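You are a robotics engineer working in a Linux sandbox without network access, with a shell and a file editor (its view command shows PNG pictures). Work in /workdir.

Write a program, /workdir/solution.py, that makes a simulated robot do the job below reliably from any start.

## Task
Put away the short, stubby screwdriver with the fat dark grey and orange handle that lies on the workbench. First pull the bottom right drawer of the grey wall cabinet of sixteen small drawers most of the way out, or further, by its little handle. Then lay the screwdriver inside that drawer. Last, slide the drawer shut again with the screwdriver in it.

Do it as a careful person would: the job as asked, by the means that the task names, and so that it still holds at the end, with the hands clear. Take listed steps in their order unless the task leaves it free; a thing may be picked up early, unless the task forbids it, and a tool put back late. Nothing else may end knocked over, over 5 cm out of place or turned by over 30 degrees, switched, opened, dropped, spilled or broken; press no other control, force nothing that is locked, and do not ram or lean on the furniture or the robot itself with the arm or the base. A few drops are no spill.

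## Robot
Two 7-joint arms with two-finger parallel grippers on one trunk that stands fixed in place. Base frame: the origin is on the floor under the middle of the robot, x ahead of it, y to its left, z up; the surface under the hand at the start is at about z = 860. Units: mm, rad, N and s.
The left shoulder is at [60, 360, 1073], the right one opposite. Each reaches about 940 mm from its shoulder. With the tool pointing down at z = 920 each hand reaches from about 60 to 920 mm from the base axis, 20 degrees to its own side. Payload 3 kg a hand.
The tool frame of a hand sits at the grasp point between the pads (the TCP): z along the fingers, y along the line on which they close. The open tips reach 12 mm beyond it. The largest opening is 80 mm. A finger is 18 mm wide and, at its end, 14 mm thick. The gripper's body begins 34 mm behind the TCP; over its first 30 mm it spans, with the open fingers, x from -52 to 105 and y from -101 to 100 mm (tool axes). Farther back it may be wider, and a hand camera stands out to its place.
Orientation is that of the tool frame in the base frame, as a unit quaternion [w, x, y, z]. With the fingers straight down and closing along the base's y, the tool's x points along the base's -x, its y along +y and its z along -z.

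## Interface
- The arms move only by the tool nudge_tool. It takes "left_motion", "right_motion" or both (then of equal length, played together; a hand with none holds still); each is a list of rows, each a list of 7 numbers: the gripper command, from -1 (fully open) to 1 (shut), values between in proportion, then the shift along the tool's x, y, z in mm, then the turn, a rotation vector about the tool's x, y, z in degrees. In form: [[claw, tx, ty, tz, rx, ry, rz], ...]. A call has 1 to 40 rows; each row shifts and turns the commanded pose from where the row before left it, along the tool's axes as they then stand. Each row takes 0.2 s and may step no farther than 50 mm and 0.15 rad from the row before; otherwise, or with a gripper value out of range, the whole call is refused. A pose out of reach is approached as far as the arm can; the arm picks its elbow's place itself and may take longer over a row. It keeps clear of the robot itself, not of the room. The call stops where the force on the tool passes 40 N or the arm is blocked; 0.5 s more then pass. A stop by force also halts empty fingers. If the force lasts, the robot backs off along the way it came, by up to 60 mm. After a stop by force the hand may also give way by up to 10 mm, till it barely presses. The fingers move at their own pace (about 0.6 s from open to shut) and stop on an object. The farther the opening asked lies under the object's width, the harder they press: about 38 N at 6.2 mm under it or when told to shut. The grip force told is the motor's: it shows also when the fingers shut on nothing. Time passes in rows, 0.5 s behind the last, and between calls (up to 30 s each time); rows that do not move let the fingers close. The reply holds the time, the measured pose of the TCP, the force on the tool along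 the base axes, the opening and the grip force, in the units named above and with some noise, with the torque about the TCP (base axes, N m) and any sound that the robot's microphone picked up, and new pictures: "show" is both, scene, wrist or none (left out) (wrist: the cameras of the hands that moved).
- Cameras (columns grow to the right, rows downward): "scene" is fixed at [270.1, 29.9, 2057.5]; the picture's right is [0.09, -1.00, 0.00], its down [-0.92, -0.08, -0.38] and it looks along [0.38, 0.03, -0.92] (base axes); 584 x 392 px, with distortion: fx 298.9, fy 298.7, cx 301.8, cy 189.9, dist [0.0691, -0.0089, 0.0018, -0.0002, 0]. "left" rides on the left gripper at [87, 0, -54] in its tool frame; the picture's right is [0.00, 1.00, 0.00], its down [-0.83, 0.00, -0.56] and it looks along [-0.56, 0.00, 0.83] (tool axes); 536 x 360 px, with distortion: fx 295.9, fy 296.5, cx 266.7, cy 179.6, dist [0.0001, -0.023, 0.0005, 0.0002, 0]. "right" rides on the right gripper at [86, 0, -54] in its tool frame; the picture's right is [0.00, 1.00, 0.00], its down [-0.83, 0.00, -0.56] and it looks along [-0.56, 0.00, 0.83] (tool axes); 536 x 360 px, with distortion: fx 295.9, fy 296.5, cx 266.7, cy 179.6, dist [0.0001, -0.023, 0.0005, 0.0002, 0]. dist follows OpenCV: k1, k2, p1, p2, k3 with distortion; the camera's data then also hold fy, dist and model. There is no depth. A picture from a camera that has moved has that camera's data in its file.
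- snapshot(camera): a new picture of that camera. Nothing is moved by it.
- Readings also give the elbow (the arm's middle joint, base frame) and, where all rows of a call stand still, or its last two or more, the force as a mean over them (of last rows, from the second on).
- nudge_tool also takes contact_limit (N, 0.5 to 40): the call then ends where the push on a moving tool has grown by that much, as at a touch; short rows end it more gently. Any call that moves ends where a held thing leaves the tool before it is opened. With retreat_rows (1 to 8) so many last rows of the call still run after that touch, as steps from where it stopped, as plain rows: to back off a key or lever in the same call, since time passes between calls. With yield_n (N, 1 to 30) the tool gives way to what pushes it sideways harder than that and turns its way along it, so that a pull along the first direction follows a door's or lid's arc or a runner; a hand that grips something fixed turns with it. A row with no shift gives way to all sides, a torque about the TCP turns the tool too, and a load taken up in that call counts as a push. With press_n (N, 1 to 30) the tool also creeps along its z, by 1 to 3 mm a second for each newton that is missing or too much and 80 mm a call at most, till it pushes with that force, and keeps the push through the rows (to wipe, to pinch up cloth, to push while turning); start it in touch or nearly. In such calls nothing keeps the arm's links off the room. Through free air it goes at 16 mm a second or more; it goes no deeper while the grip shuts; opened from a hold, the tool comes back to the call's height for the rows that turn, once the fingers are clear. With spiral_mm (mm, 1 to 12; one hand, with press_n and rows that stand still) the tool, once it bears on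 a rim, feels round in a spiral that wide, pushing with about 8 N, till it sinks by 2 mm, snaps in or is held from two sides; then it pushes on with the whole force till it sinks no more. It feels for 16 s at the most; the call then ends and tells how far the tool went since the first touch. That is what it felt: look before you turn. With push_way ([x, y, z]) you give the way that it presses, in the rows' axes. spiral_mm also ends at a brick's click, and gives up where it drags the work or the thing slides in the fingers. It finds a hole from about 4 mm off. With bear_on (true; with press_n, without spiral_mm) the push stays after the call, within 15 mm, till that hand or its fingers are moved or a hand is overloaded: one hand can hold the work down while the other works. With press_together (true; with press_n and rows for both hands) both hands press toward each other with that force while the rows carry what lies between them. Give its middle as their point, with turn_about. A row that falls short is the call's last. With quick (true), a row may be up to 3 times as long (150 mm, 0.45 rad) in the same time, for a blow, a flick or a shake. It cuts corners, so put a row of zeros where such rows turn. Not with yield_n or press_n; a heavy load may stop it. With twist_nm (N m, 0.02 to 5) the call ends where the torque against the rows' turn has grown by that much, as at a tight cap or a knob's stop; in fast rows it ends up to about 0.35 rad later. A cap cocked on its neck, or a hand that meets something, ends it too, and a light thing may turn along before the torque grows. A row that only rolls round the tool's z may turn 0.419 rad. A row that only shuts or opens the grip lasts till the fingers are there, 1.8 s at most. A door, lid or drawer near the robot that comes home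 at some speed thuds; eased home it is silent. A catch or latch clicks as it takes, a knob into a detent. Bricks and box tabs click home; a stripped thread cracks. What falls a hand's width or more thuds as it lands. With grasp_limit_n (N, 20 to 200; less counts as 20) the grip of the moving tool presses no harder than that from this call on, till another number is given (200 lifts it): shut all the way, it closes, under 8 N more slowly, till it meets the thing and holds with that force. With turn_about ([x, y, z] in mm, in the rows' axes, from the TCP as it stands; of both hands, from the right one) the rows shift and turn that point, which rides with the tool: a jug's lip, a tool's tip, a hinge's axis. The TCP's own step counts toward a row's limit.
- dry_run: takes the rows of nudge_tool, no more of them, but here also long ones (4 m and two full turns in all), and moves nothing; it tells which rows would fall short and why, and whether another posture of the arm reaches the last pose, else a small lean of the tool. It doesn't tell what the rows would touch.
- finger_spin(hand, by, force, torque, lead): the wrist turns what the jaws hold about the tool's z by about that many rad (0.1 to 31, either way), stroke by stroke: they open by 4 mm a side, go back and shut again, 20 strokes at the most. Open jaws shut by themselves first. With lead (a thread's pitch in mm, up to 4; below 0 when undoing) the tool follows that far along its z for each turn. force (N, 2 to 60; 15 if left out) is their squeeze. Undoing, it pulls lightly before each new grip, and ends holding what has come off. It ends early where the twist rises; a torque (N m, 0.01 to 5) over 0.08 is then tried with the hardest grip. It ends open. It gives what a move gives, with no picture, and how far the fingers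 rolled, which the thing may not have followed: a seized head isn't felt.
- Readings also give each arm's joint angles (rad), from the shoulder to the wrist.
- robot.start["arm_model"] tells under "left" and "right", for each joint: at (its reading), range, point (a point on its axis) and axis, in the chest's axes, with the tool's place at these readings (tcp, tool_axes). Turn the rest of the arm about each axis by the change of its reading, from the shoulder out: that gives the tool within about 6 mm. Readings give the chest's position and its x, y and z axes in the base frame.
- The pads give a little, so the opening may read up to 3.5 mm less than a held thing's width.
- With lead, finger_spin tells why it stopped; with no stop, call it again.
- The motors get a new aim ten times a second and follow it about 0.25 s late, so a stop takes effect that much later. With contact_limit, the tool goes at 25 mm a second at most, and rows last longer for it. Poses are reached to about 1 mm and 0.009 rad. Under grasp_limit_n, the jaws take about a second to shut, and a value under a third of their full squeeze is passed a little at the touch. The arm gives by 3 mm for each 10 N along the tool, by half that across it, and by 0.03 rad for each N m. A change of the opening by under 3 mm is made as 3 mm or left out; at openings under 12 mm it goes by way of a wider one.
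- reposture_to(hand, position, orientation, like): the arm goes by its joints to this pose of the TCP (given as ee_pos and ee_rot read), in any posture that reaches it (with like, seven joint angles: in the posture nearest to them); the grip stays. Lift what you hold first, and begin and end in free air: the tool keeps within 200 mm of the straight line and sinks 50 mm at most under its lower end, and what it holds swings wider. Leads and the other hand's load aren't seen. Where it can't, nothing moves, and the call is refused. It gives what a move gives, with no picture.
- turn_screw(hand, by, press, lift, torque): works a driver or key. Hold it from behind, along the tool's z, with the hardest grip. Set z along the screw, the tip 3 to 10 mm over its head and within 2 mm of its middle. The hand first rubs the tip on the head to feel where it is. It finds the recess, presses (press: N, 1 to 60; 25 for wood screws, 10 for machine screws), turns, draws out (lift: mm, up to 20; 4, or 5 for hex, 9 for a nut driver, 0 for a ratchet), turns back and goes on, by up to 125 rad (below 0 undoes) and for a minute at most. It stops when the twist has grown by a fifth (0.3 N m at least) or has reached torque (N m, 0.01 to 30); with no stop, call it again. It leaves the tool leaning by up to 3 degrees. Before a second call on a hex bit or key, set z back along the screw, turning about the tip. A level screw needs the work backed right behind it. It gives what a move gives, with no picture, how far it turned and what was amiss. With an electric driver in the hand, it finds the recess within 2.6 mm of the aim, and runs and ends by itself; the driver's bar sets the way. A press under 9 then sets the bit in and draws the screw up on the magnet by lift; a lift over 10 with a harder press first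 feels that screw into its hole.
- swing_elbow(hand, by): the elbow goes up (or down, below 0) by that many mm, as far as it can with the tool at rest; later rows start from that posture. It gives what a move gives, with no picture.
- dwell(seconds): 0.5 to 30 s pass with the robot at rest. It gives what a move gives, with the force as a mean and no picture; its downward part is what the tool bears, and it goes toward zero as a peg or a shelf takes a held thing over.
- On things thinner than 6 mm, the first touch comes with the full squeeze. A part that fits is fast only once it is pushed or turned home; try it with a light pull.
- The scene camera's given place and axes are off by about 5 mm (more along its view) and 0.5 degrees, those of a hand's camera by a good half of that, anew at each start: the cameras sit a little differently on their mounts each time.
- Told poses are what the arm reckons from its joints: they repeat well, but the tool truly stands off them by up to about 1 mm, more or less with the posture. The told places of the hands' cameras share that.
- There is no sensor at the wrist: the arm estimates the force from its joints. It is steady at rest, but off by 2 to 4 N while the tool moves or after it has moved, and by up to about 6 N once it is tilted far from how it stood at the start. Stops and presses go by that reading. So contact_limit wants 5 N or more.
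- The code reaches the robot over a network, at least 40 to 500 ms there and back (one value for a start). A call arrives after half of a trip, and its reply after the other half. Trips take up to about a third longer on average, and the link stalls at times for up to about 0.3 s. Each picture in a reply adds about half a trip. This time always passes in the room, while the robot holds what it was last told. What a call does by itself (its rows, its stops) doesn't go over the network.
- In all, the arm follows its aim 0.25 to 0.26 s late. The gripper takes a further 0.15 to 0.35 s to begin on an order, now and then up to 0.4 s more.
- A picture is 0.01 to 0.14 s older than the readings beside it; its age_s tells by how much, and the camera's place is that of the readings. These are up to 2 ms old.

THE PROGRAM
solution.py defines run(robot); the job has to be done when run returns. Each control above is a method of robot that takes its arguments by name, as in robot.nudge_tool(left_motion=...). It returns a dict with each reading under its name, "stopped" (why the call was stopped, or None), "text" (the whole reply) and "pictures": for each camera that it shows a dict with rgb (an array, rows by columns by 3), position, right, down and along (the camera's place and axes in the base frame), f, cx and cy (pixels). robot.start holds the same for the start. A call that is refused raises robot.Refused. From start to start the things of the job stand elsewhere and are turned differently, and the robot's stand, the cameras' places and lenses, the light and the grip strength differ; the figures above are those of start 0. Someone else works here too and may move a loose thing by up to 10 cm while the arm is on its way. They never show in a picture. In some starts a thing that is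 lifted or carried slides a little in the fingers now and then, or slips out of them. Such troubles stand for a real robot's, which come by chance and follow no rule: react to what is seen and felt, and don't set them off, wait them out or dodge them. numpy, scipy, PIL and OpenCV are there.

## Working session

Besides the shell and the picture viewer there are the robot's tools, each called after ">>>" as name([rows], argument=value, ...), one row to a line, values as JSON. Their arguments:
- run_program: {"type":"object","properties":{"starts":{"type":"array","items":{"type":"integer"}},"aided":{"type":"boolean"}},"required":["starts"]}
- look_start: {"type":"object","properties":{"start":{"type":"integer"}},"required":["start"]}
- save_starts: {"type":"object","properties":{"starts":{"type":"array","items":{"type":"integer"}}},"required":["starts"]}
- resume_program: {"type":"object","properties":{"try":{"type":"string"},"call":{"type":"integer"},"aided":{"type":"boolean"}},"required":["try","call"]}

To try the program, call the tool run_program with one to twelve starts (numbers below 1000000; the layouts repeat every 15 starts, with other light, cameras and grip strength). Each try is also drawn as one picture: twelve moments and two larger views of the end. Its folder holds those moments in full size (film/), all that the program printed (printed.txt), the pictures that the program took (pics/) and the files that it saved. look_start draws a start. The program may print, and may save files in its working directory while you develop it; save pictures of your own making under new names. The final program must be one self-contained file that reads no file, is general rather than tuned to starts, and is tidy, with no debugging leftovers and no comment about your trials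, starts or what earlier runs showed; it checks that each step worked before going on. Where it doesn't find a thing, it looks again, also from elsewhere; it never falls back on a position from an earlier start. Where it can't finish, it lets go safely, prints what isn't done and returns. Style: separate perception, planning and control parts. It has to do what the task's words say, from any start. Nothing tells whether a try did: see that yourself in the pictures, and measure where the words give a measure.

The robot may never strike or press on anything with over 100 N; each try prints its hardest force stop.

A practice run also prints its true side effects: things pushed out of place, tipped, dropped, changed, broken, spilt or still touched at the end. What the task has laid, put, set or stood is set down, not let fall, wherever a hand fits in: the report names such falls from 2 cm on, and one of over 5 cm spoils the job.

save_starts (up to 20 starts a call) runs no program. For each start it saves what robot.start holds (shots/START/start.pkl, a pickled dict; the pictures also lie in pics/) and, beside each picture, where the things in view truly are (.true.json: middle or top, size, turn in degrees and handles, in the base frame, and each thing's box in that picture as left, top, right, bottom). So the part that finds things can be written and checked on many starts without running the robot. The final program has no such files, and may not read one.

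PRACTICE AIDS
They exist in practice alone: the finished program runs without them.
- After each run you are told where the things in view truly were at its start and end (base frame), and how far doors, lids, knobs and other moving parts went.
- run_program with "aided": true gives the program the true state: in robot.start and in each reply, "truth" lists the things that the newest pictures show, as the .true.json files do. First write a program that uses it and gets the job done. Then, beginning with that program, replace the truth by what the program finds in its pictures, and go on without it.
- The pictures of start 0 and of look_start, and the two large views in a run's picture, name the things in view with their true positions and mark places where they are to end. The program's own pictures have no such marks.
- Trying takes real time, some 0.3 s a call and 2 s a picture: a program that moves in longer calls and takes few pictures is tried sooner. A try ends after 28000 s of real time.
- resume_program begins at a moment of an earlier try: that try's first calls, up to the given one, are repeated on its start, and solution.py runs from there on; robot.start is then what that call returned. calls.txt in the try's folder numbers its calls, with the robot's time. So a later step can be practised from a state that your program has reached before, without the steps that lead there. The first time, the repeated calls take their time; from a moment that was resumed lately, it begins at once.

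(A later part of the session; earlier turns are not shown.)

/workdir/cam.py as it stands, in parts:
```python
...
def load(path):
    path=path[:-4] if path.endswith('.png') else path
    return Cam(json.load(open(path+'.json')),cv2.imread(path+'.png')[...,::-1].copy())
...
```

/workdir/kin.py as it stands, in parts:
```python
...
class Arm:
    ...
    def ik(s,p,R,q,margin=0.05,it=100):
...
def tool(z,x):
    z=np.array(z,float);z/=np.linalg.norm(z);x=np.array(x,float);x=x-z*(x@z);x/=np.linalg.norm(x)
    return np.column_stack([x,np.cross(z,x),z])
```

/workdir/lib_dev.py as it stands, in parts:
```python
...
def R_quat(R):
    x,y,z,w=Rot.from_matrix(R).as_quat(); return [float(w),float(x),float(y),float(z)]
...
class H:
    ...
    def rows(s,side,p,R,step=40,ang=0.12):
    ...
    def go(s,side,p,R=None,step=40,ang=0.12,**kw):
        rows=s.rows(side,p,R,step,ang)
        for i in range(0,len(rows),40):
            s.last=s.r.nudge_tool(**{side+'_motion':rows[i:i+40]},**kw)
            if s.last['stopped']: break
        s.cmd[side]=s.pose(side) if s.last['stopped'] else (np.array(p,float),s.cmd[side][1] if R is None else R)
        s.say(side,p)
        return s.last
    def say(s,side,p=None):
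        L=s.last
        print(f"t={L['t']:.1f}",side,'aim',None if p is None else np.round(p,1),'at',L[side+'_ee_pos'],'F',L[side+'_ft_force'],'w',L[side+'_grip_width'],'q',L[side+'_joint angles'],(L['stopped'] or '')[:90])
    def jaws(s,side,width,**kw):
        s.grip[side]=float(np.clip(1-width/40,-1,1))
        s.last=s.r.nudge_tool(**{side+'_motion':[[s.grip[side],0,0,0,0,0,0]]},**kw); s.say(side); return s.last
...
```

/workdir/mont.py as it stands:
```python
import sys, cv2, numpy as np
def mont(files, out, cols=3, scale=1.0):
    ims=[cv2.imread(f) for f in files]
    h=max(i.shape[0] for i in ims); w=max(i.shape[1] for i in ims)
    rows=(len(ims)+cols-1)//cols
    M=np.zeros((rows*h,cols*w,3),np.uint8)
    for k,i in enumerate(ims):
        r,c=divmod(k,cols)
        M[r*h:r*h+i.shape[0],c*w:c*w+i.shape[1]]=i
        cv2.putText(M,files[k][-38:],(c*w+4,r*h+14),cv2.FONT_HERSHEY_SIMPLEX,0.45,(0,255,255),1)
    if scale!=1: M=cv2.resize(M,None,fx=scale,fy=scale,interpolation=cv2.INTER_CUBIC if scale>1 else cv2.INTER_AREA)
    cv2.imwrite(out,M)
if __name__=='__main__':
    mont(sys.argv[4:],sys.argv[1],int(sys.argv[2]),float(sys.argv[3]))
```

View /workdir/viz/a.png

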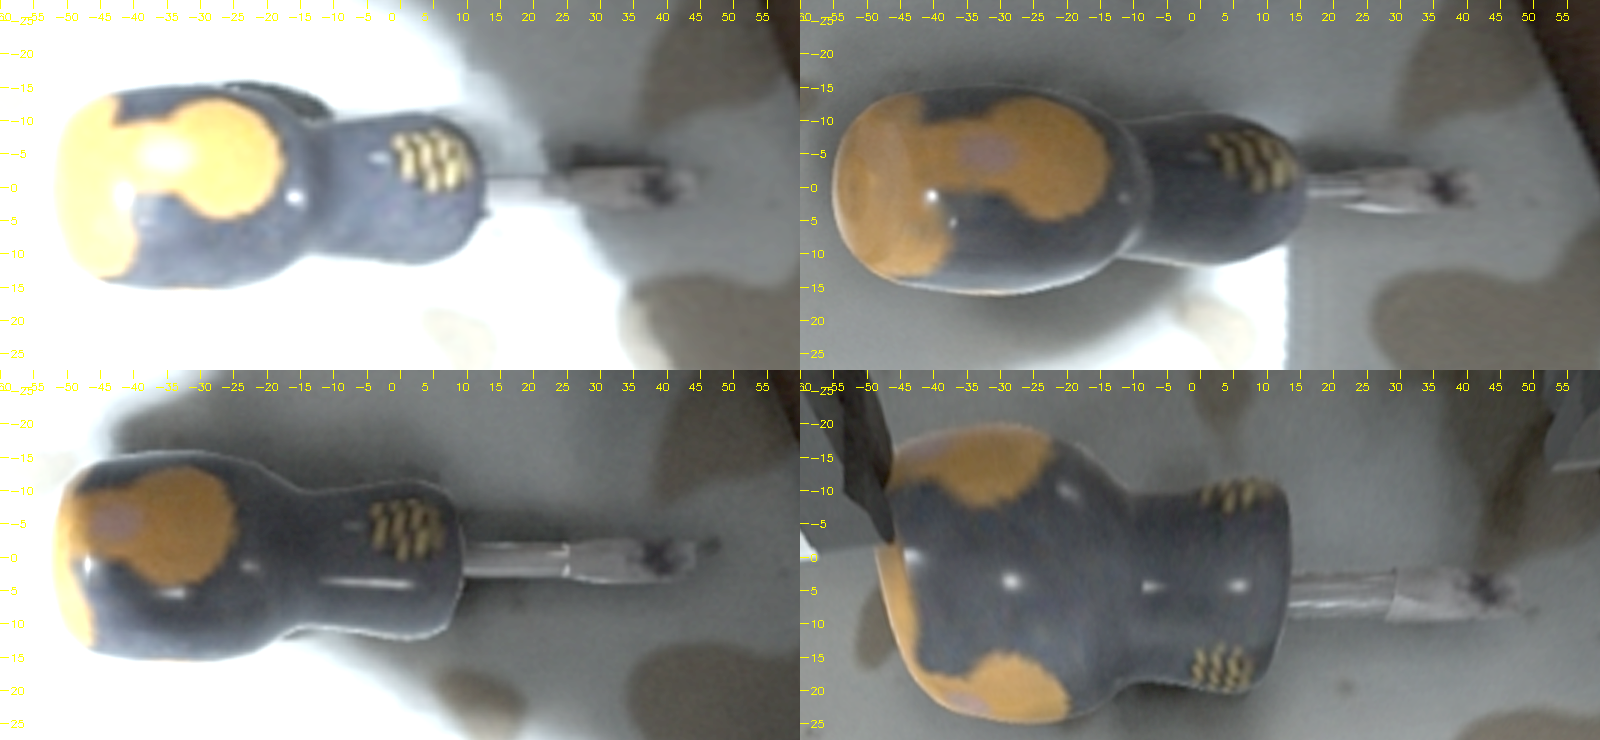

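>>> resume_program(try="runs/004_start0", call=22)

```text
start 0: the program ran to its end; ended at 93 s after 18 calls; force stops 1, the hardest at 40 N; side effects: none; picture: runs/005_start0/film.png
truly, at the start (base frame, mm): bottom right small parts cabinet drawer middle [964.0, -56.0, 1199.0], slid to 0.0 (shut 0.0, open 125.0); stubby screwdriver middle [448.0, 187.0, 872.0], turned -21.0 degrees; bottom right small parts cabinet drawer inside top [965.0, -56.0, 1182.0], turned -90.0 degrees
truly, at the end (base frame, mm): bottom right small parts cabinet drawer middle [839.0, -56.0, 1199.0], slid to 124.8 (shut 0.0, open 125.0); bottom right small parts cabinet drawer inside top [841.0, -56.0, 1182.0], turned -90.0 degrees; third right small parts cabinet drawer middle [964.0, -56.0, 1272.0], slid to 0.0 (shut 0.0, open 125.0); third third small parts cabinet drawer middle [964.0, 41.0, 1272.0], slid to 0.0 (shut 0.0, open 125.0); wing nut middle [966.0, 41.0, 1264.0], turned 0.0 degrees; second right small parts cabinet drawer middle [964.0, -56.0, 1345.0], slid to 0.0 (shut 0.0, open 125.0); bottom third small parts cabinet drawer middle [964.0, 41.0, 1199.0], slid to 0.0 (shut 0.0, open 125.0); washer middle [966.0, 41.0, 1183.0], turned 0.0 degrees; second third small parts cabinet drawer middle [964.0, 41.0, 1345.0], slid to 0.0 (shut 0.0, open 125.0); top right small parts cabinet drawer middle [964.0, -56.0, 1418.0], slid to 0.0 (shut 0.0, open 125.0); bolt middle [966.0, 138.0, 1263.0], turned 0.0 degrees; third second small parts cabinet drawer middle [964.0, 138.0, 1272.0], slid to 0.0 (shut 0.0, open 125.0); bottom second small parts cabinet drawer middle [964.0, 138.0, 1199.0], slid to 0.0 (shut 0.0, open 125.0); top third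 small parts cabinet drawer middle [964.0, 41.0, 1418.0], slid to 0.0 (shut 0.0, open 125.0); nut middle [966.0, 138.0, 1186.0], turned 0.0 degrees; second second small parts cabinet drawer middle [964.0, 138.0, 1345.0], slid to 0.0 (shut 0.0, open 125.0)
truly, parts that move: bottom right small parts cabinet drawer slides from 0 (shut) to 125 (open) mm: 0 at the start, 0 to 124.8 on the way, 124.8 at the end; left screw turns from -1080 (shut) to 0 (open) degrees: -1080 at the start, -1080 to -1080 on the way, -1080 at the end; right screw turns from -1080 (shut) to 0 (open) degrees: 0 at the start, 0 to 0 on the way, 0 at the end; third right small parts cabinet drawer slides from 0 (shut) to 125 (open) mm: 0 at the start, 0 to 0 on the way, 0 at the end; bottom third small parts cabinet drawer slides from 0 (shut) to 125 (open) mm: 0 at the start, 0 to 0 on the way, 0 at the end; third third small parts cabinet drawer slides from 0 (shut) to 125 (open) mm: 0 at the start, 0 to 0 on the way, 0 at the end; second right small parts cabinet drawer slides from 0 (shut) to 125 (open) mm: 0 at the start, 0 to 0 on the way, 0 at the end; second third small parts cabinet drawer slides from 0 (shut) to 125 (open) mm: 0 at the start, 0 to 0 on the way, 0 at the end
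0]]
stops so far: 1, the hardest at 40 N
stopped in row 25 (right hand): the force on the tool changed by as much as was asked; the commanded pose now lies on the row's line, as far along as the tool got
t=72.6 right aim [ 805.   -55.7 1275. ] at [805.0, -55.6, 1274.0] F [-1.9, -0.2, 0.3] w 19.9 q [0.003, 0.712, 0.853, 0.887, -0.89, 1.22, -2.468] 
t=74.0 right aim [ 805.   -55.7 1275. ] at [804.6, -56.0, 1274.1] F [0.4, -1.4, -0.1] w 19.9 q [0.234, 0.895, 0.785, 0.435, -0.894, 1.466, -2.62] 
t=75.4 right aim [ 805.   -55.7 1240. ] at [807.4, -56.8, 1238.8] F [-0.5, -0.7, 2.1] w 19.9 q [0.017, 0.785, 0.887, 0.829, -0.894, 1.302, -2.487] 
t=81.8 right aim [ 805.   -55.7 1200. ] at [808.9, -56.1, 1216.9] F [-0.5, -0.7, 2.2] w 19.9 q [-0.024, 0.771, 0.885, 0.923, -0.887, 1.243, -2.457] stopped in row 28 (right hand): the force on the tool changed by as much as was asked; the
002]
left_ft_force: [1.0, -0.3, -0.3]
left_wrist_torque: [0.12, -0.02, 0.08]
left_grip_width: 80.1
left_grip_force: 0.0
left_joint angles: [0.326, -0.527, -0.14, 2.255, -0.068, 1.41, 0.218]
left_elbow: [-20.0, 399.0, 1387.1]
right_ee_pos: [808.9, -56.1, 1216.9]
right_ee_rot: [-0.001, 0.967, -0.001, 0.254]
right_ft_force: [-0.5, -0.7, 2.2]
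right_wrist_torque: [0.0, -0.15, -0.06]
right_grip_width: 19.9
right_grip_force: 0.0
right_joint angles: [-0.024, 0.771, 0.885, 0.923, -0.887, 1.243, -2.457]
right_elbow: [318.9, -301.9, 1262.8]
right joints allow a turn about the tool's z of: [4.712, -1.222]
chest position: [-0.0, 0.1, 1073.0]
chest axes: [[1.0, 0.0, 0.0], [0.0, 1.0, 0.0], [0.0, 0.0, 1.0]]
stops so far: 1, the hardest at 40 N
stopped in row 28 (right hand): the force on the tool changed by as much as was asked; the commanded pose now lies on the row's line, as far along as the tool got
t=83.8 right aim [ 805.   -55.7 1275. ] at [803.1, -54.6, 1275.5] F [0.8, -1.3, -0.2] w 19.9 q [0.304, 0.906, 0.604, 0.361, -0.745, 1.47, -2.66] 
t=85.3 right aim [ 805.   -55.7 1240. ] at [805.2, -55.7, 1240.1] F [-0.4, -1.1, 0.1] w 19.9 q [-0.052, 0.679, 0.84, 1.035, -0.878, 1.126, -2.419] 
t=88.1 left aim [ 620  150 1290] at [619.8, 149.5, 1289.7] F [0.0, -1.4, -0.4] w 80.1 q [0.096, -0.286, 0.246, 2.166, -0.641, 0.389, 0.855] 
t=90.6 left aim [ 700  150 1260] at [700.3, 150.4, 1260.3] F [-0.5, -1.4, -0.3] w 80.1 q [0.873, 0.01, -0.646, 1.85, 1.002, 0.723, -1.326] 
t=93.3 left aim [ 620  150 1290] at [620.3, 149.9, 1289.6] F [2.0, -1.4, 0.4] w 80.1 q [0.112, -0.283, 0.232, 2.161, -0.653, 0.398, 0.859]
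```

```bash
cd /workdir; D=runs/005_start0; grep -E '^t=|right_ee_rot' $D/printed.txt | cut -c1-180; python3 mont.py viz/a.png 4 0.9 $(ls $D/pics/*.png | grep -v 000_ | tail -8)
```

```text
t=50.8 right aim [ 650  -56 1300] at [650.8, -56.1, 1300.7] F [-2.1, -0.9, 0.8] w 23.8 q [-0.38, -0.119, 0.831, 1.937, -1.251, 0.41, -1.669] 
t=52.3 right aim None at [650.8, -56.1, 1300.8] F [-2.2, -0.9, 0.4] w 19.9 q [-0.38, -0.119, 0.833, 1.937, -1.255, 0.41, -1.662] 
t=54.8 right aim [ 805.   -55.7 1275. ] at [805.6, -56.3, 1275.9] F [-2.5, 0.4, -0.2] w 19.9 q [-0.126, 0.616, 0.892, 1.134, -1.011, 0.995, -2.321] 
t=56.7 right aim [ 805.   -55.7 1240. ] at [805.3, -56.0, 1240.1] F [-2.1, 0.6, 1.3] w 19.9 q [-0.157, 0.602, 0.874, 1.241, -1.03, 0.916, -2.26] 
t=61.4 right aim [ 805.   -55.7 1200. ] at [805.3, -56.3, 1226.1] F [-0.8, 0.5, 1.3] w 19.9 q [-0.164, 0.6, 0.864, 1.276, -1.037, 0.888, -2.238] stopped in row 19 (right hand): the
right_ee_rot: [0.001, 0.925, -0.002, 0.38]
t=62.7 right aim [ 805.   -55.7 1275. ] at [804.5, -55.8, 1275.4] F [-1.3, -1.0, -1.1] w 19.9 q [-0.117, 0.607, 0.873, 1.14, -0.993, 0.988, -2.323] 
t=64.0 right aim [ 805.   -55.7 1275. ] at [805.2, -55.0, 1275.0] F [-0.3, -0.5, 0.5] w 19.9 q [-0.002, 0.721, 0.874, 0.878, -0.911, 1.23, -2.466] 
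t=65.2 right aim [ 805.   -55.7 1240. ] at [805.2, -55.9, 1240.4] F [-2.2, -0.6, 0.9] w 19.9 q [-0.073, 0.686, 0.874, 1.044, -0.906, 1.126, -2.405] 
t=71.2 right aim [ 805.   -55.7 1200. ] at [804.0, -55.4, 1220.4] F [0.6, -0.1, 0.8] w 19.9 q [-0.098, 0.674, 0.869, 1.114, -0.908, 1.08, -2.377] stopped in row 25 (right hand): th
right_ee_rot: [0.0, 0.953, 0.0, 0.302]
t=72.6 right aim [ 805.   -55.7 1275. ] at [805.0, -55.6, 1274.0] F [-1.9, -0.2, 0.3] w 19.9 q [0.003, 0.712, 0.853, 0.887, -0.89, 1.22, -2.468] 
t=74.0 right aim [ 805.   -55.7 1275. ] at [804.6, -56.0, 1274.1] F [0.4, -1.4, -0.1] w 19.9 q [0.234, 0.895, 0.785, 0.435, -0.894, 1.466, -2.62] 
t=75.4 right aim [ 805.   -55.7 1240. ] at [807.4, -56.8, 1238.8] F [-0.5, -0.7, 2.1] w 19.9 q [0.017, 0.785, 0.887, 0.829, -0.894, 1.302, -2.487] 
t=81.8 right aim [ 805.   -55.7 1200. ] at [808.9, -56.1, 1216.9] F [-0.5, -0.7, 2.2] w 19.9 q [-0.024, 0.771, 0.885, 0.923, -0.887, 1.243, -2.457] stopped in row 28 (right hand): 
right_ee_rot: [-0.001, 0.967, -0.001, 0.254]
t=83.8 right aim [ 805.   -55.7 1275. ] at [803.1, -54.6, 1275.5] F [0.8, -1.3, -0.2] w 19.9 q [0.304, 0.906, 0.604, 0.361, -0.745, 1.47, -2.66] 
t=85.3 right aim [ 805.   -55.7 1240. ] at [805.2, -55.7, 1240.1] F [-0.4, -1.1, 0.1] w 19.9 q [-0.052, 0.679, 0.84, 1.035, -0.878, 1.126, -2.419] 
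t=88.1 left aim [ 620  150 1290] at [619.8, 149.5, 1289.7] F [0.0, -1.4, -0.4] w 80.1 q [0.096, -0.286, 0.246, 2.166, -0.641, 0.389, 0.855] 
t=90.6 left aim [ 700  150 1260] at [700.3, 150.4, 1260.3] F [-0.5, -1.4, -0.3] w 80.1 q [0.873, 0.01, -0.646, 1.85, 1.002, 0.723, -1.326] 
t=93.3 left aim [ 620  150 1290] at [620.3, 149.9, 1289.6] F [2.0, -1.4, 0.4] w 80.1 q [0.112, -0.283, 0.232, 2.161, -0.653, 0.398, 0.859] 
```

View /workdir/viz/a.png

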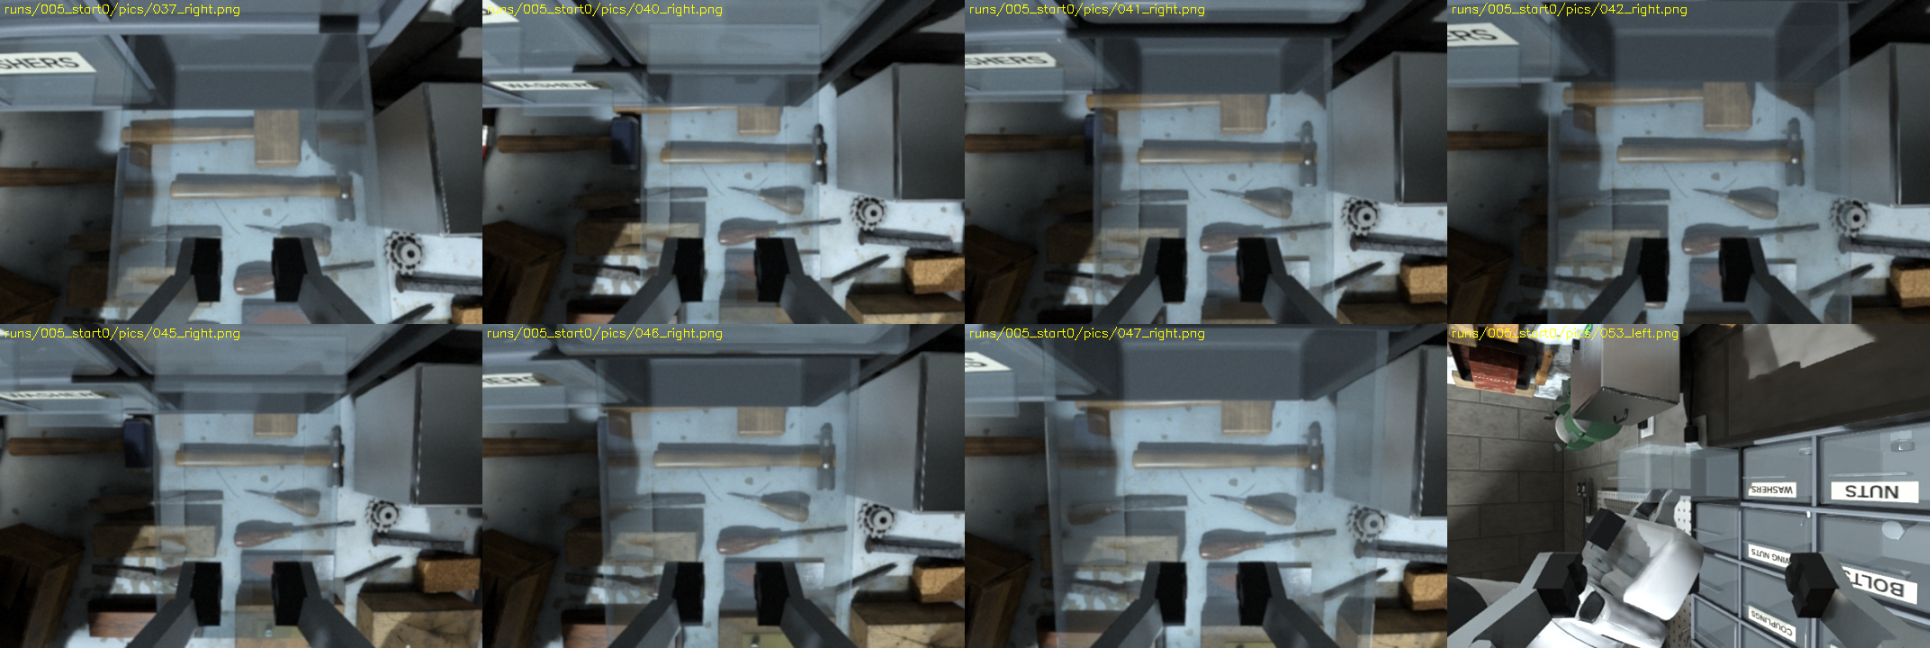

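```bash
cd /workdir; cat > t2.py <<'E'
from kin import *
from scipy.optimize import minimize
s=pickle.load(open('shots/0/start.pkl','rb'))
A={k:Arm(s,k) for k in('left','right')}
rng=np.random.default_rng(0)
def tilt(deg,sg=-1):
    t=np.radians(deg); return tool([np.sin(t),0,-np.cos(t)],sg*np.array([np.cos(t),0,np.sin(t)]))
def best(a,p,R,n=6):
    out=[]
    for t in range(n):
        q0=np.array([0.4,0.3,0.1,1.5,0,1.0,0.5])+(rng.normal(size=7)*0.6 if t else 0)
        q,ok=a.ik(p,R,q0)
        if ok: out.append(q)
    return out
for hx,hy in [(881,-56),(931,95),(931,44),(831,94),(881,-6),(881,44)]:
  for side in A:
    r=[]
    for zoff in (0,60):
      for th in range(6,70,2):
        t=np.radians(th)
        p=np.array([hx+9-125+2+54,hy,1240-34*np.cos(t)+16.5*np.sin(t)+zoff])
        o=[q for q in best(A[side],p,tilt(th),3) if q[3]>0.75]
        if o: r.append((th,np.round(max(o,key=lambda q:q[3]),2))); break
    print(hx,hy,side,r)
for side,y in (('left',44),('right',-56)):
  for sx in (-1,1):
    for x in (650,930):
        o=best(A[side],np.array([x,y,1214]),tool([1,0,0],[0,sx,0]),8)
        print(side,sx,x); print(np.round(o[:4],2))
E
python3 t2.py
cat > exp4.py <<'E'
def Rz(d): return Rot.from_euler('z',d,degrees=True).as_matrix()
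def run(robot):
    h=H(robot)
    def rep(side,p,R,like=None):
        kw={} if like is None else {'like':like}
        try:
            h.last=robot.reposture_to(hand=side,position=list(p),orientation=R_quat(R),**kw); h.cmd[side]=(np.array(p,float),R); h.say(side,p); print(h.last['text'][-300:])
        except robot.Refused as e: print('refused',e)
    r=robot.dry_run(right_motion=h.rows('right',[805,-56,1240],tilt(10))); print(r)
    r=robot.dry_run(right_motion=h.rows('right',[705,-56,1240],tilt(40))); print(r)
    rep('left',[220,520,1330],tilt(0),[0,-.5,0,1.8,0,1.8,0])
    rep('right',[448,187,1050],Rz(-21)@tilt(0),[1,0.3,0,1.8,0,1.0,1])
    h.jaws('right',44)
    a=np.radians(-21); g=np.array([448+1.5*np.cos(a),187+1.5*np.sin(a),876.5])
    h.go('right',g+[0,0,30],None)
    h.go('right',g,None,step=4,contact_limit=8,show='wrist')
    h.jaws('right',0,show='wrist'); print(h.last['right_grip_force'])
    h.go('right',g+[0,0,200],None,step=25,show='wrist')
    rep('right',[600,-56,1290],tilt(40),[0.3,0.1,0.1,1.7,-.5,0.8,.8])
    h.go('right',[821,-55.8,1288],tilt(44),step=25,show='wrist')
    h.go('right',[821,-55.8,1240],tilt(36),step=8,show='wrist')
    h.go('right',[821,-55.8,1222.5],tilt(36),step=1,contact_limit=8,show='both')
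    print([t for t in h.last['truth'] if 'stubby' in t['name']])
    h.jaws('right',30,show='wrist'); print(h.last['text'][-300:])
    h.go('right',[815,-55.8,1288],tilt(44),step=8,show='wrist')
    h.go('right',[720,-55.8,1340],tilt(15),show='wrist')
    print([t for t in h.last['truth'] if 'stubby' in t['name']])
E
cat kin.py lib_dev.py exp4.py > solution.py
```

```text
881 -56 left [(48, array([ 0.59,  0.8 , -0.06,  0.77, -0.48,  0.89,  0.74])), (60, array([ 0.93,  0.84, -0.79,  0.82,  0.03,  0.7 ,  0.61]))]
881 -56 right [(28, array([ 0.57,  0.76, -0.33,  0.75,  0.05,  1.2 ,  0.37])), (38, array([ 0.43,  0.65, -0.  ,  0.81, -0.29,  1.08,  0.49]))]
931 95 left [(38, array([ 0.53,  0.8 , -0.38,  0.76,  0.07,  0.98,  0.33])), (48, array([ 0.38,  0.71, -0.04,  0.79, -0.31,  0.87,  0.46]))]
931 95 right []
931 44 left [(46, array([ 0.58,  0.81, -0.35,  0.79, -0.08,  0.82,  0.46])), (56, array([ 0.67,  0.8 , -0.55,  0.78,  0.  ,  0.71,  0.46]))]
931 44 right []
831 94 left [(12, array([ 0.36,  0.67,  0.04,  0.79, -0.1 ,  1.49,  0.38])), (20, array([ 0.57,  0.63, -0.37,  0.76,  0.11,  1.44,  0.31]))]
831 94 right [(40, array([ 0.64,  0.77, -0.  ,  0.76, -0.45,  1.07,  0.75])), (52, array([ 0.67,  0.69, -0.05,  0.81, -0.59,  0.94,  0.83]))]
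881 -6 left [(38, array([ 0.51,  0.75, -0.01,  0.79, -0.35,  1.03,  0.6 ])), (48, array([ 0.53,  0.69, -0.04,  0.8 , -0.44,  0.93,  0.64]))]
881 -6 right [(36, array([ 0.64,  0.76, -0.31,  0.8 , -0.07,  1.04,  0.49])), (46, array([ 0.84,  0.76, -0.72,  0.82,  0.17,  0.93,  0.42]))]
881 44 left [(30, array([ 0.66,  0.77, -0.47,  0.78,  0.15,  1.16,  0.36])), (40, array([ 0.8 ,  0.73, -0.72,  0.83,  0.25,  1.03,  0.33]))]
881 44 right [(46, array([ 0.57,  0.77, -0.05,  0.8 , -0.46,  0.9 ,  0.71])), (56, array([ 0.59,  0.74, -0.08,  0.77, -0.56,  0.83,  0.76]))]
left -1 650
[[-1.3  -0.96  1.68  2.16  0.66 -0.44  1.96]
 [-1.3  -0.96  1.67  2.16  0.64 -0.44  1.98]]
left -1 930
[]
left 1 650
[[ 0.63  0.   -0.04  2.07 -2.2   0.75  0.78]
 [ 1.77  1.44 -1.94  2.12 -0.8  -0.48  0.53]
 [-1.16 -0.65  1.47  1.97 -2.13  0.27  1.24]
 [ 0.47  0.    0.11  2.07 -2.2   0.75  0.78]]
left 1 930
[[ 0.44  1.05 -0.34  0.59 -1.43  0.26  0.15]
 [ 0.08  1.09  0.77  0.66 -2.29  0.52  0.06]
 [ 0.39  1.04 -0.17  0.58 -1.57  0.3   0.15]
 [ 0.16  1.06  0.52  0.63 -2.11  0.46  0.1 ]]
right -1 650
[[ 0.61 -0.02 -0.04  2.09 -2.22  0.74  0.8 ]
 [ 1.6  -0.03 -1.03  2.1  -2.23  0.76  0.78]
 [ 0.86 -0.02 -0.29  2.09 -2.22  0.74  0.8 ]
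 [-0.22 -0.02  0.78  2.09 -2.22  0.73  0.81]]
right -1 930
[[ 0.45  1.01 -0.37  0.65 -1.49  0.23  0.23]
 [ 0.53  1.04 -0.62  0.66 -1.26  0.17  0.21]
 [ 0.45  1.01 -0.37  0.65 -1.49  0.23  0.23]
 [ 0.33  0.99 -0.03  0.65 -1.76  0.32  0.23]]
right 1 650
[]
right 1 930
[]
```

>>> resume_program(try="runs/004_start0", call=22, aided=true)

```text
start 0: the program ran to its end; ended at 83 s after 16 calls; force stops 0; side effects: none; picture: runs/006_start0/film.png
truly, at the start (base frame, mm): bottom right small parts cabinet drawer middle [964.0, -56.0, 1199.0], slid to 0.0 (shut 0.0, open 125.0); stubby screwdriver middle [448.0, 187.0, 872.0], turned -21.0 degrees; bottom right small parts cabinet drawer inside top [965.0, -56.0, 1182.0], turned -90.0 degrees
truly, at the end (base frame, mm): bottom right small parts cabinet drawer middle [839.0, -56.0, 1199.0], slid to 124.5 (shut 0.0, open 125.0); stubby screwdriver middle [839.0, -55.0, 1193.0], turned -3.0 degrees; second right small parts cabinet drawer middle [964.0, -56.0, 1345.0], slid to 0.0 (shut 0.0, open 125.0); third right small parts cabinet drawer middle [964.0, -56.0, 1272.0], slid to 0.0 (shut 0.0, open 125.0); top right small parts cabinet drawer middle [964.0, -56.0, 1418.0], slid to 0.0 (shut 0.0, open 125.0); second third small parts cabinet drawer middle [964.0, 41.0, 1345.0], slid to 0.0 (shut 0.0, open 125.0); brass coupling middle [966.0, 41.0, 1341.0], turned 0.0 degrees; third third small parts cabinet drawer middle [964.0, 41.0, 1272.0], slid to 0.0 (shut 0.0, open 125.0); top third small parts cabinet drawer middle [964.0, 41.0, 1418.0], slid to 0.0 (shut 0.0, open 125.0); bottom third small parts cabinet drawer middle [964.0, 41.0, 1199.0], slid to 0.0 (shut 0.0, open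 125.0); washer middle [966.0, 41.0, 1183.0], turned 0.0 degrees; hose clip middle [966.0, 138.0, 1334.0], turned 0.0 degrees; second second small parts cabinet drawer middle [964.0, 138.0, 1345.0], slid to 0.0 (shut 0.0, open 125.0); bolt middle [966.0, 138.0, 1263.0], turned 0.0 degrees; third second small parts cabinet drawer middle [964.0, 138.0, 1272.0], slid to 0.0 (shut 0.0, open 125.0); top second small parts cabinet drawer middle [964.0, 138.0, 1418.0], slid to 0.0 (shut 0.0, open 125.0)
truly, parts that move: bottom right small parts cabinet drawer slides from 0 (shut) to 125 (open) mm: 0 at the start, 0 to 124.8 on the way, 124.5 at the end; third right small parts cabinet drawer slides from 0 (shut) to 125 (open) mm: 0 at the start, 0 to 0 on the way, 0 at the end; bottom third small parts cabinet drawer slides from 0 (shut) to 125 (open) mm: 0 at the start, 0 to 0 on the way, 0 at the end; third third small parts cabinet drawer slides from 0 (shut) to 125 (open) mm: 0 at the start, 0 to 0 on the way, 0 at the end; second right small parts cabinet drawer slides from 0 (shut) to 125 (open) mm: 0 at the start, 0 to 0 on the way, 0 at the end; second third small parts cabinet drawer slides from 0 (shut) to 125 (open) mm: 0 at the start, 0 to 0 on the way, 0 at the end; bottom second small parts cabinet drawer slides from 0 (shut) to 125 (open) mm: 0 at the start, 0 to 0 on the way, 0 at the end; third second small parts cabinet drawer slides from 0 (shut) to 125 (open) mm: 0 at the start, 0 to 0 on the way, 0 at the end
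089, 1.581, 0.038, 1.169, 1.297] 
t=57.8 right aim [449.4 186.5 906.5] at [449.4, 186.5, 906.2] F [0.8, 0.3, 1.0] w 43.8 q [1.012, 0.557, -0.07, 1.714, 0.049, 0.874, 1.286] 
t=60.3 right aim [449.4 186.5 876.5] at [449.3, 186.5, 876.0] F [-1.5, -0.6, 1.3] w 43.8 q [1.009, 0.606, -0.066, 1.721, 0.051, 0.82, 1.286] 
t=62.3 right aim None at [449.3, 186.5, 876.0] F [-0.9, -0.9, 1.4] w 21.3 q [1.011, 0.606, -0.066, 1.723, 0.051, 0.82, 1.286] 
37.9
t=64.8 right aim [ 449.4  186.5 1076.5] at [449.6, 186.1, 1075.3] F [0.3, 0.6, -1.4] w 21.3 q [1.002, 0.382, -0.061, 1.534, 0.024, 1.23, 1.302] 
t=67.0 right aim [ 600  -56 1290] at [599.6, -56.0, 1290.1] F [-1.9, -0.4, 0.2] w 21.3 q [0.513, -0.129, 0.07, 1.878, -0.483, 0.85, 0.808] 
ght_grip_width: 21.3
right_grip_force: 38.9
right_joint angles: [0.513, -0.129, 0.07, 1.878, -0.483, 0.85, 0.808]
right_elbow: [93.0, -335.0, 1396.9]
chest position: [-0.0, 0.1, 1073.0]
chest axes: [[1.0, -0.0002, 0.0], [0.0002, 1.0, -0.0001], [0.0, 0.0001, 1.0]]
stops so far: 1, the hardest at 40 N
t=69.8 right aim [ 821.   -55.8 1288. ] at [821.1, -56.2, 1287.1] F [-1.9, -2.7, 0.2] w 21.3 q [0.414, 0.552, 0.023, 1.012, -0.394, 0.894, 0.567] 
t=71.9 right aim [ 821.   -55.8 1240. ] at [820.9, -55.5, 1240.2] F [-1.7, -0.8, 0.2] w 21.3 q [0.396, 0.609, 0.049, 0.974, -0.332, 0.997, 0.525] 
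t=76.4 right aim [ 821.   -55.8 1222.5] at [821.4, -55.9, 1222.2] F [-0.9, -0.7, 0.3] w 21.3 q [0.394, 0.592, 0.045, 1.047, -0.339, 0.942, 0.543] 
[{'name': 'stubby screwdriver', 'centre': [823.0, -55.0, 1219.0], 'size': [97.0, 30.0, 30.0], 'yaw': -4.0, 'tilt': 31, 'foot_top_z': [1180.0, 1257.0]}]
t=78.4 right aim None at [821.4, -56.0, 1222.3] F [-1.3, -0.5, 0.6] w 30.4 q [0.391, 0.59, 0.047, 1.052, -0.333, 0.937, 0.543] 
int angles: [0.391, 0.59, 0.047, 1.052, -0.333, 0.937, 0.543]
right_elbow: [284.0, -263.0, 1290.0]
right joints allow a turn about the tool's z of: [1.571, -4.363]
chest position: [-0.0, 0.1, 1073.0]
chest axes: [[1.0, 0.0, 0.0], [0.0, 1.0, 0.0], [0.0, 0.0, 1.0]]
stops so far: 1, the hardest at 40 N
t=81.1 right aim [ 815.   -55.8 1288. ] at [814.3, -56.0, 1287.9] F [-0.7, -0.9, 1.0] w 30.4 q [0.419, 0.524, 0.019, 1.052, -0.393, 0.888, 0.572] 
t=83.0 right aim [ 720.   -55.8 1340. ] at [746.5, -56.6, 1323.1] F [0.3, -1.4, -0.3] w 30.4 q [0.454, 0.702, 0.035, 0.49, -0.208, 1.574, 0.438] 
[{'name': 'stubby screwdriver', 'centre': [839.0, -55.0, 1193.0], 'size': [97.0, 30.0, 30.0], 'yaw': -3.0, 'tilt': 6, 'foot_top_z': [1173.0, 1214.0]}]
```

```bash
cd /workdir; D=runs/006_start0; head -c 2500 $D/printed.txt | cut -c1-1200 | head -8; grep -E '^t=' $D/printed.txt | head -3| cut -c1-180; python3 mont.py viz/a.png 4 0.85 $(ls $D/pics/*right.png | grep -v 000_ | tail -9 | sed 2d)
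```

```text
{'stopped': None, 'text': 'right hand would fall short: row 14, 15, 16, 17 (row 14: the arm is stretched; short by 3.0 mm and 0.052 rad; no clear posture reaches the last pose from here)', 'right hand would fall short': 'row 14, 15, 16, 17 (row 14: the arm is stretched; short by 3.0 mm and 0.052 rad; no clear posture reaches the last pose from here)', 'truth': [{'name': 'bottom right small parts cabinet drawer', 'centre': [839.0, -56.0, 1199.0], 'handles': [[756.0, -56.0, 1214.0]], 'moves': 'slides', 'axis': [-1.0, 0.0, 0.0], 'now': 124.8, 'shut_open': [0.0, 125.0]}, {'name': 'stubby screwdriver', 'centre': [449.0, 187.0, 872.0], 'size': [97.0, 30.0, 30.0], 'yaw': -21.0, 'tilt': 6, 'foot_top_z': [851.0, 892.0]}, {'name': 'bottom right small parts cabinet drawer inside', 'top': [841.0, -56.0, 1182.0], 'size': [83.0, 145.0], 'yaw': -90.0}, {'name': 'third right small parts cabinet drawer', 'centre': [964.0, -56.0, 1272.0], 'handles': [[881.0, -56.0, 1287.0]], 'moves': 'slides', 'axis': [-1.0, 0.0, 0.0], 'now': 0.0, 'shut_open': [0.0, 125.0]}, {'name': 'bottom third small parts cabinet drawer', 'centre': [964.0, 41.0, 1199.0], 'handles': [[881.0, 41.0, 1214.0]], 'moves': 'slides', 'ax
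t=50.3 left aim [ 220  520 1330] at [219.7, 519.4, 1330.2] F [1.6, -0.5, -0.3] w 80.1 q [-0.234, -0.955, -0.223, 2.133, -0.197, 1.946, -0.436] 
t=54.4 right aim [ 448  187 1050] at [447.8, 187.0, 1050.1] F [0.5, -1.4, -0.5] w 23.8 q [1.03, 0.396, -0.091, 1.581, 0.038, 1.169, 1.297] 
t=56.2 right aim None at [447.7, 187.0, 1050.0] F [0.4, -1.6, -0.2] w 43.8 q [1.03, 0.396, -0.089, 1.581, 0.038, 1.169, 1.297] 
```

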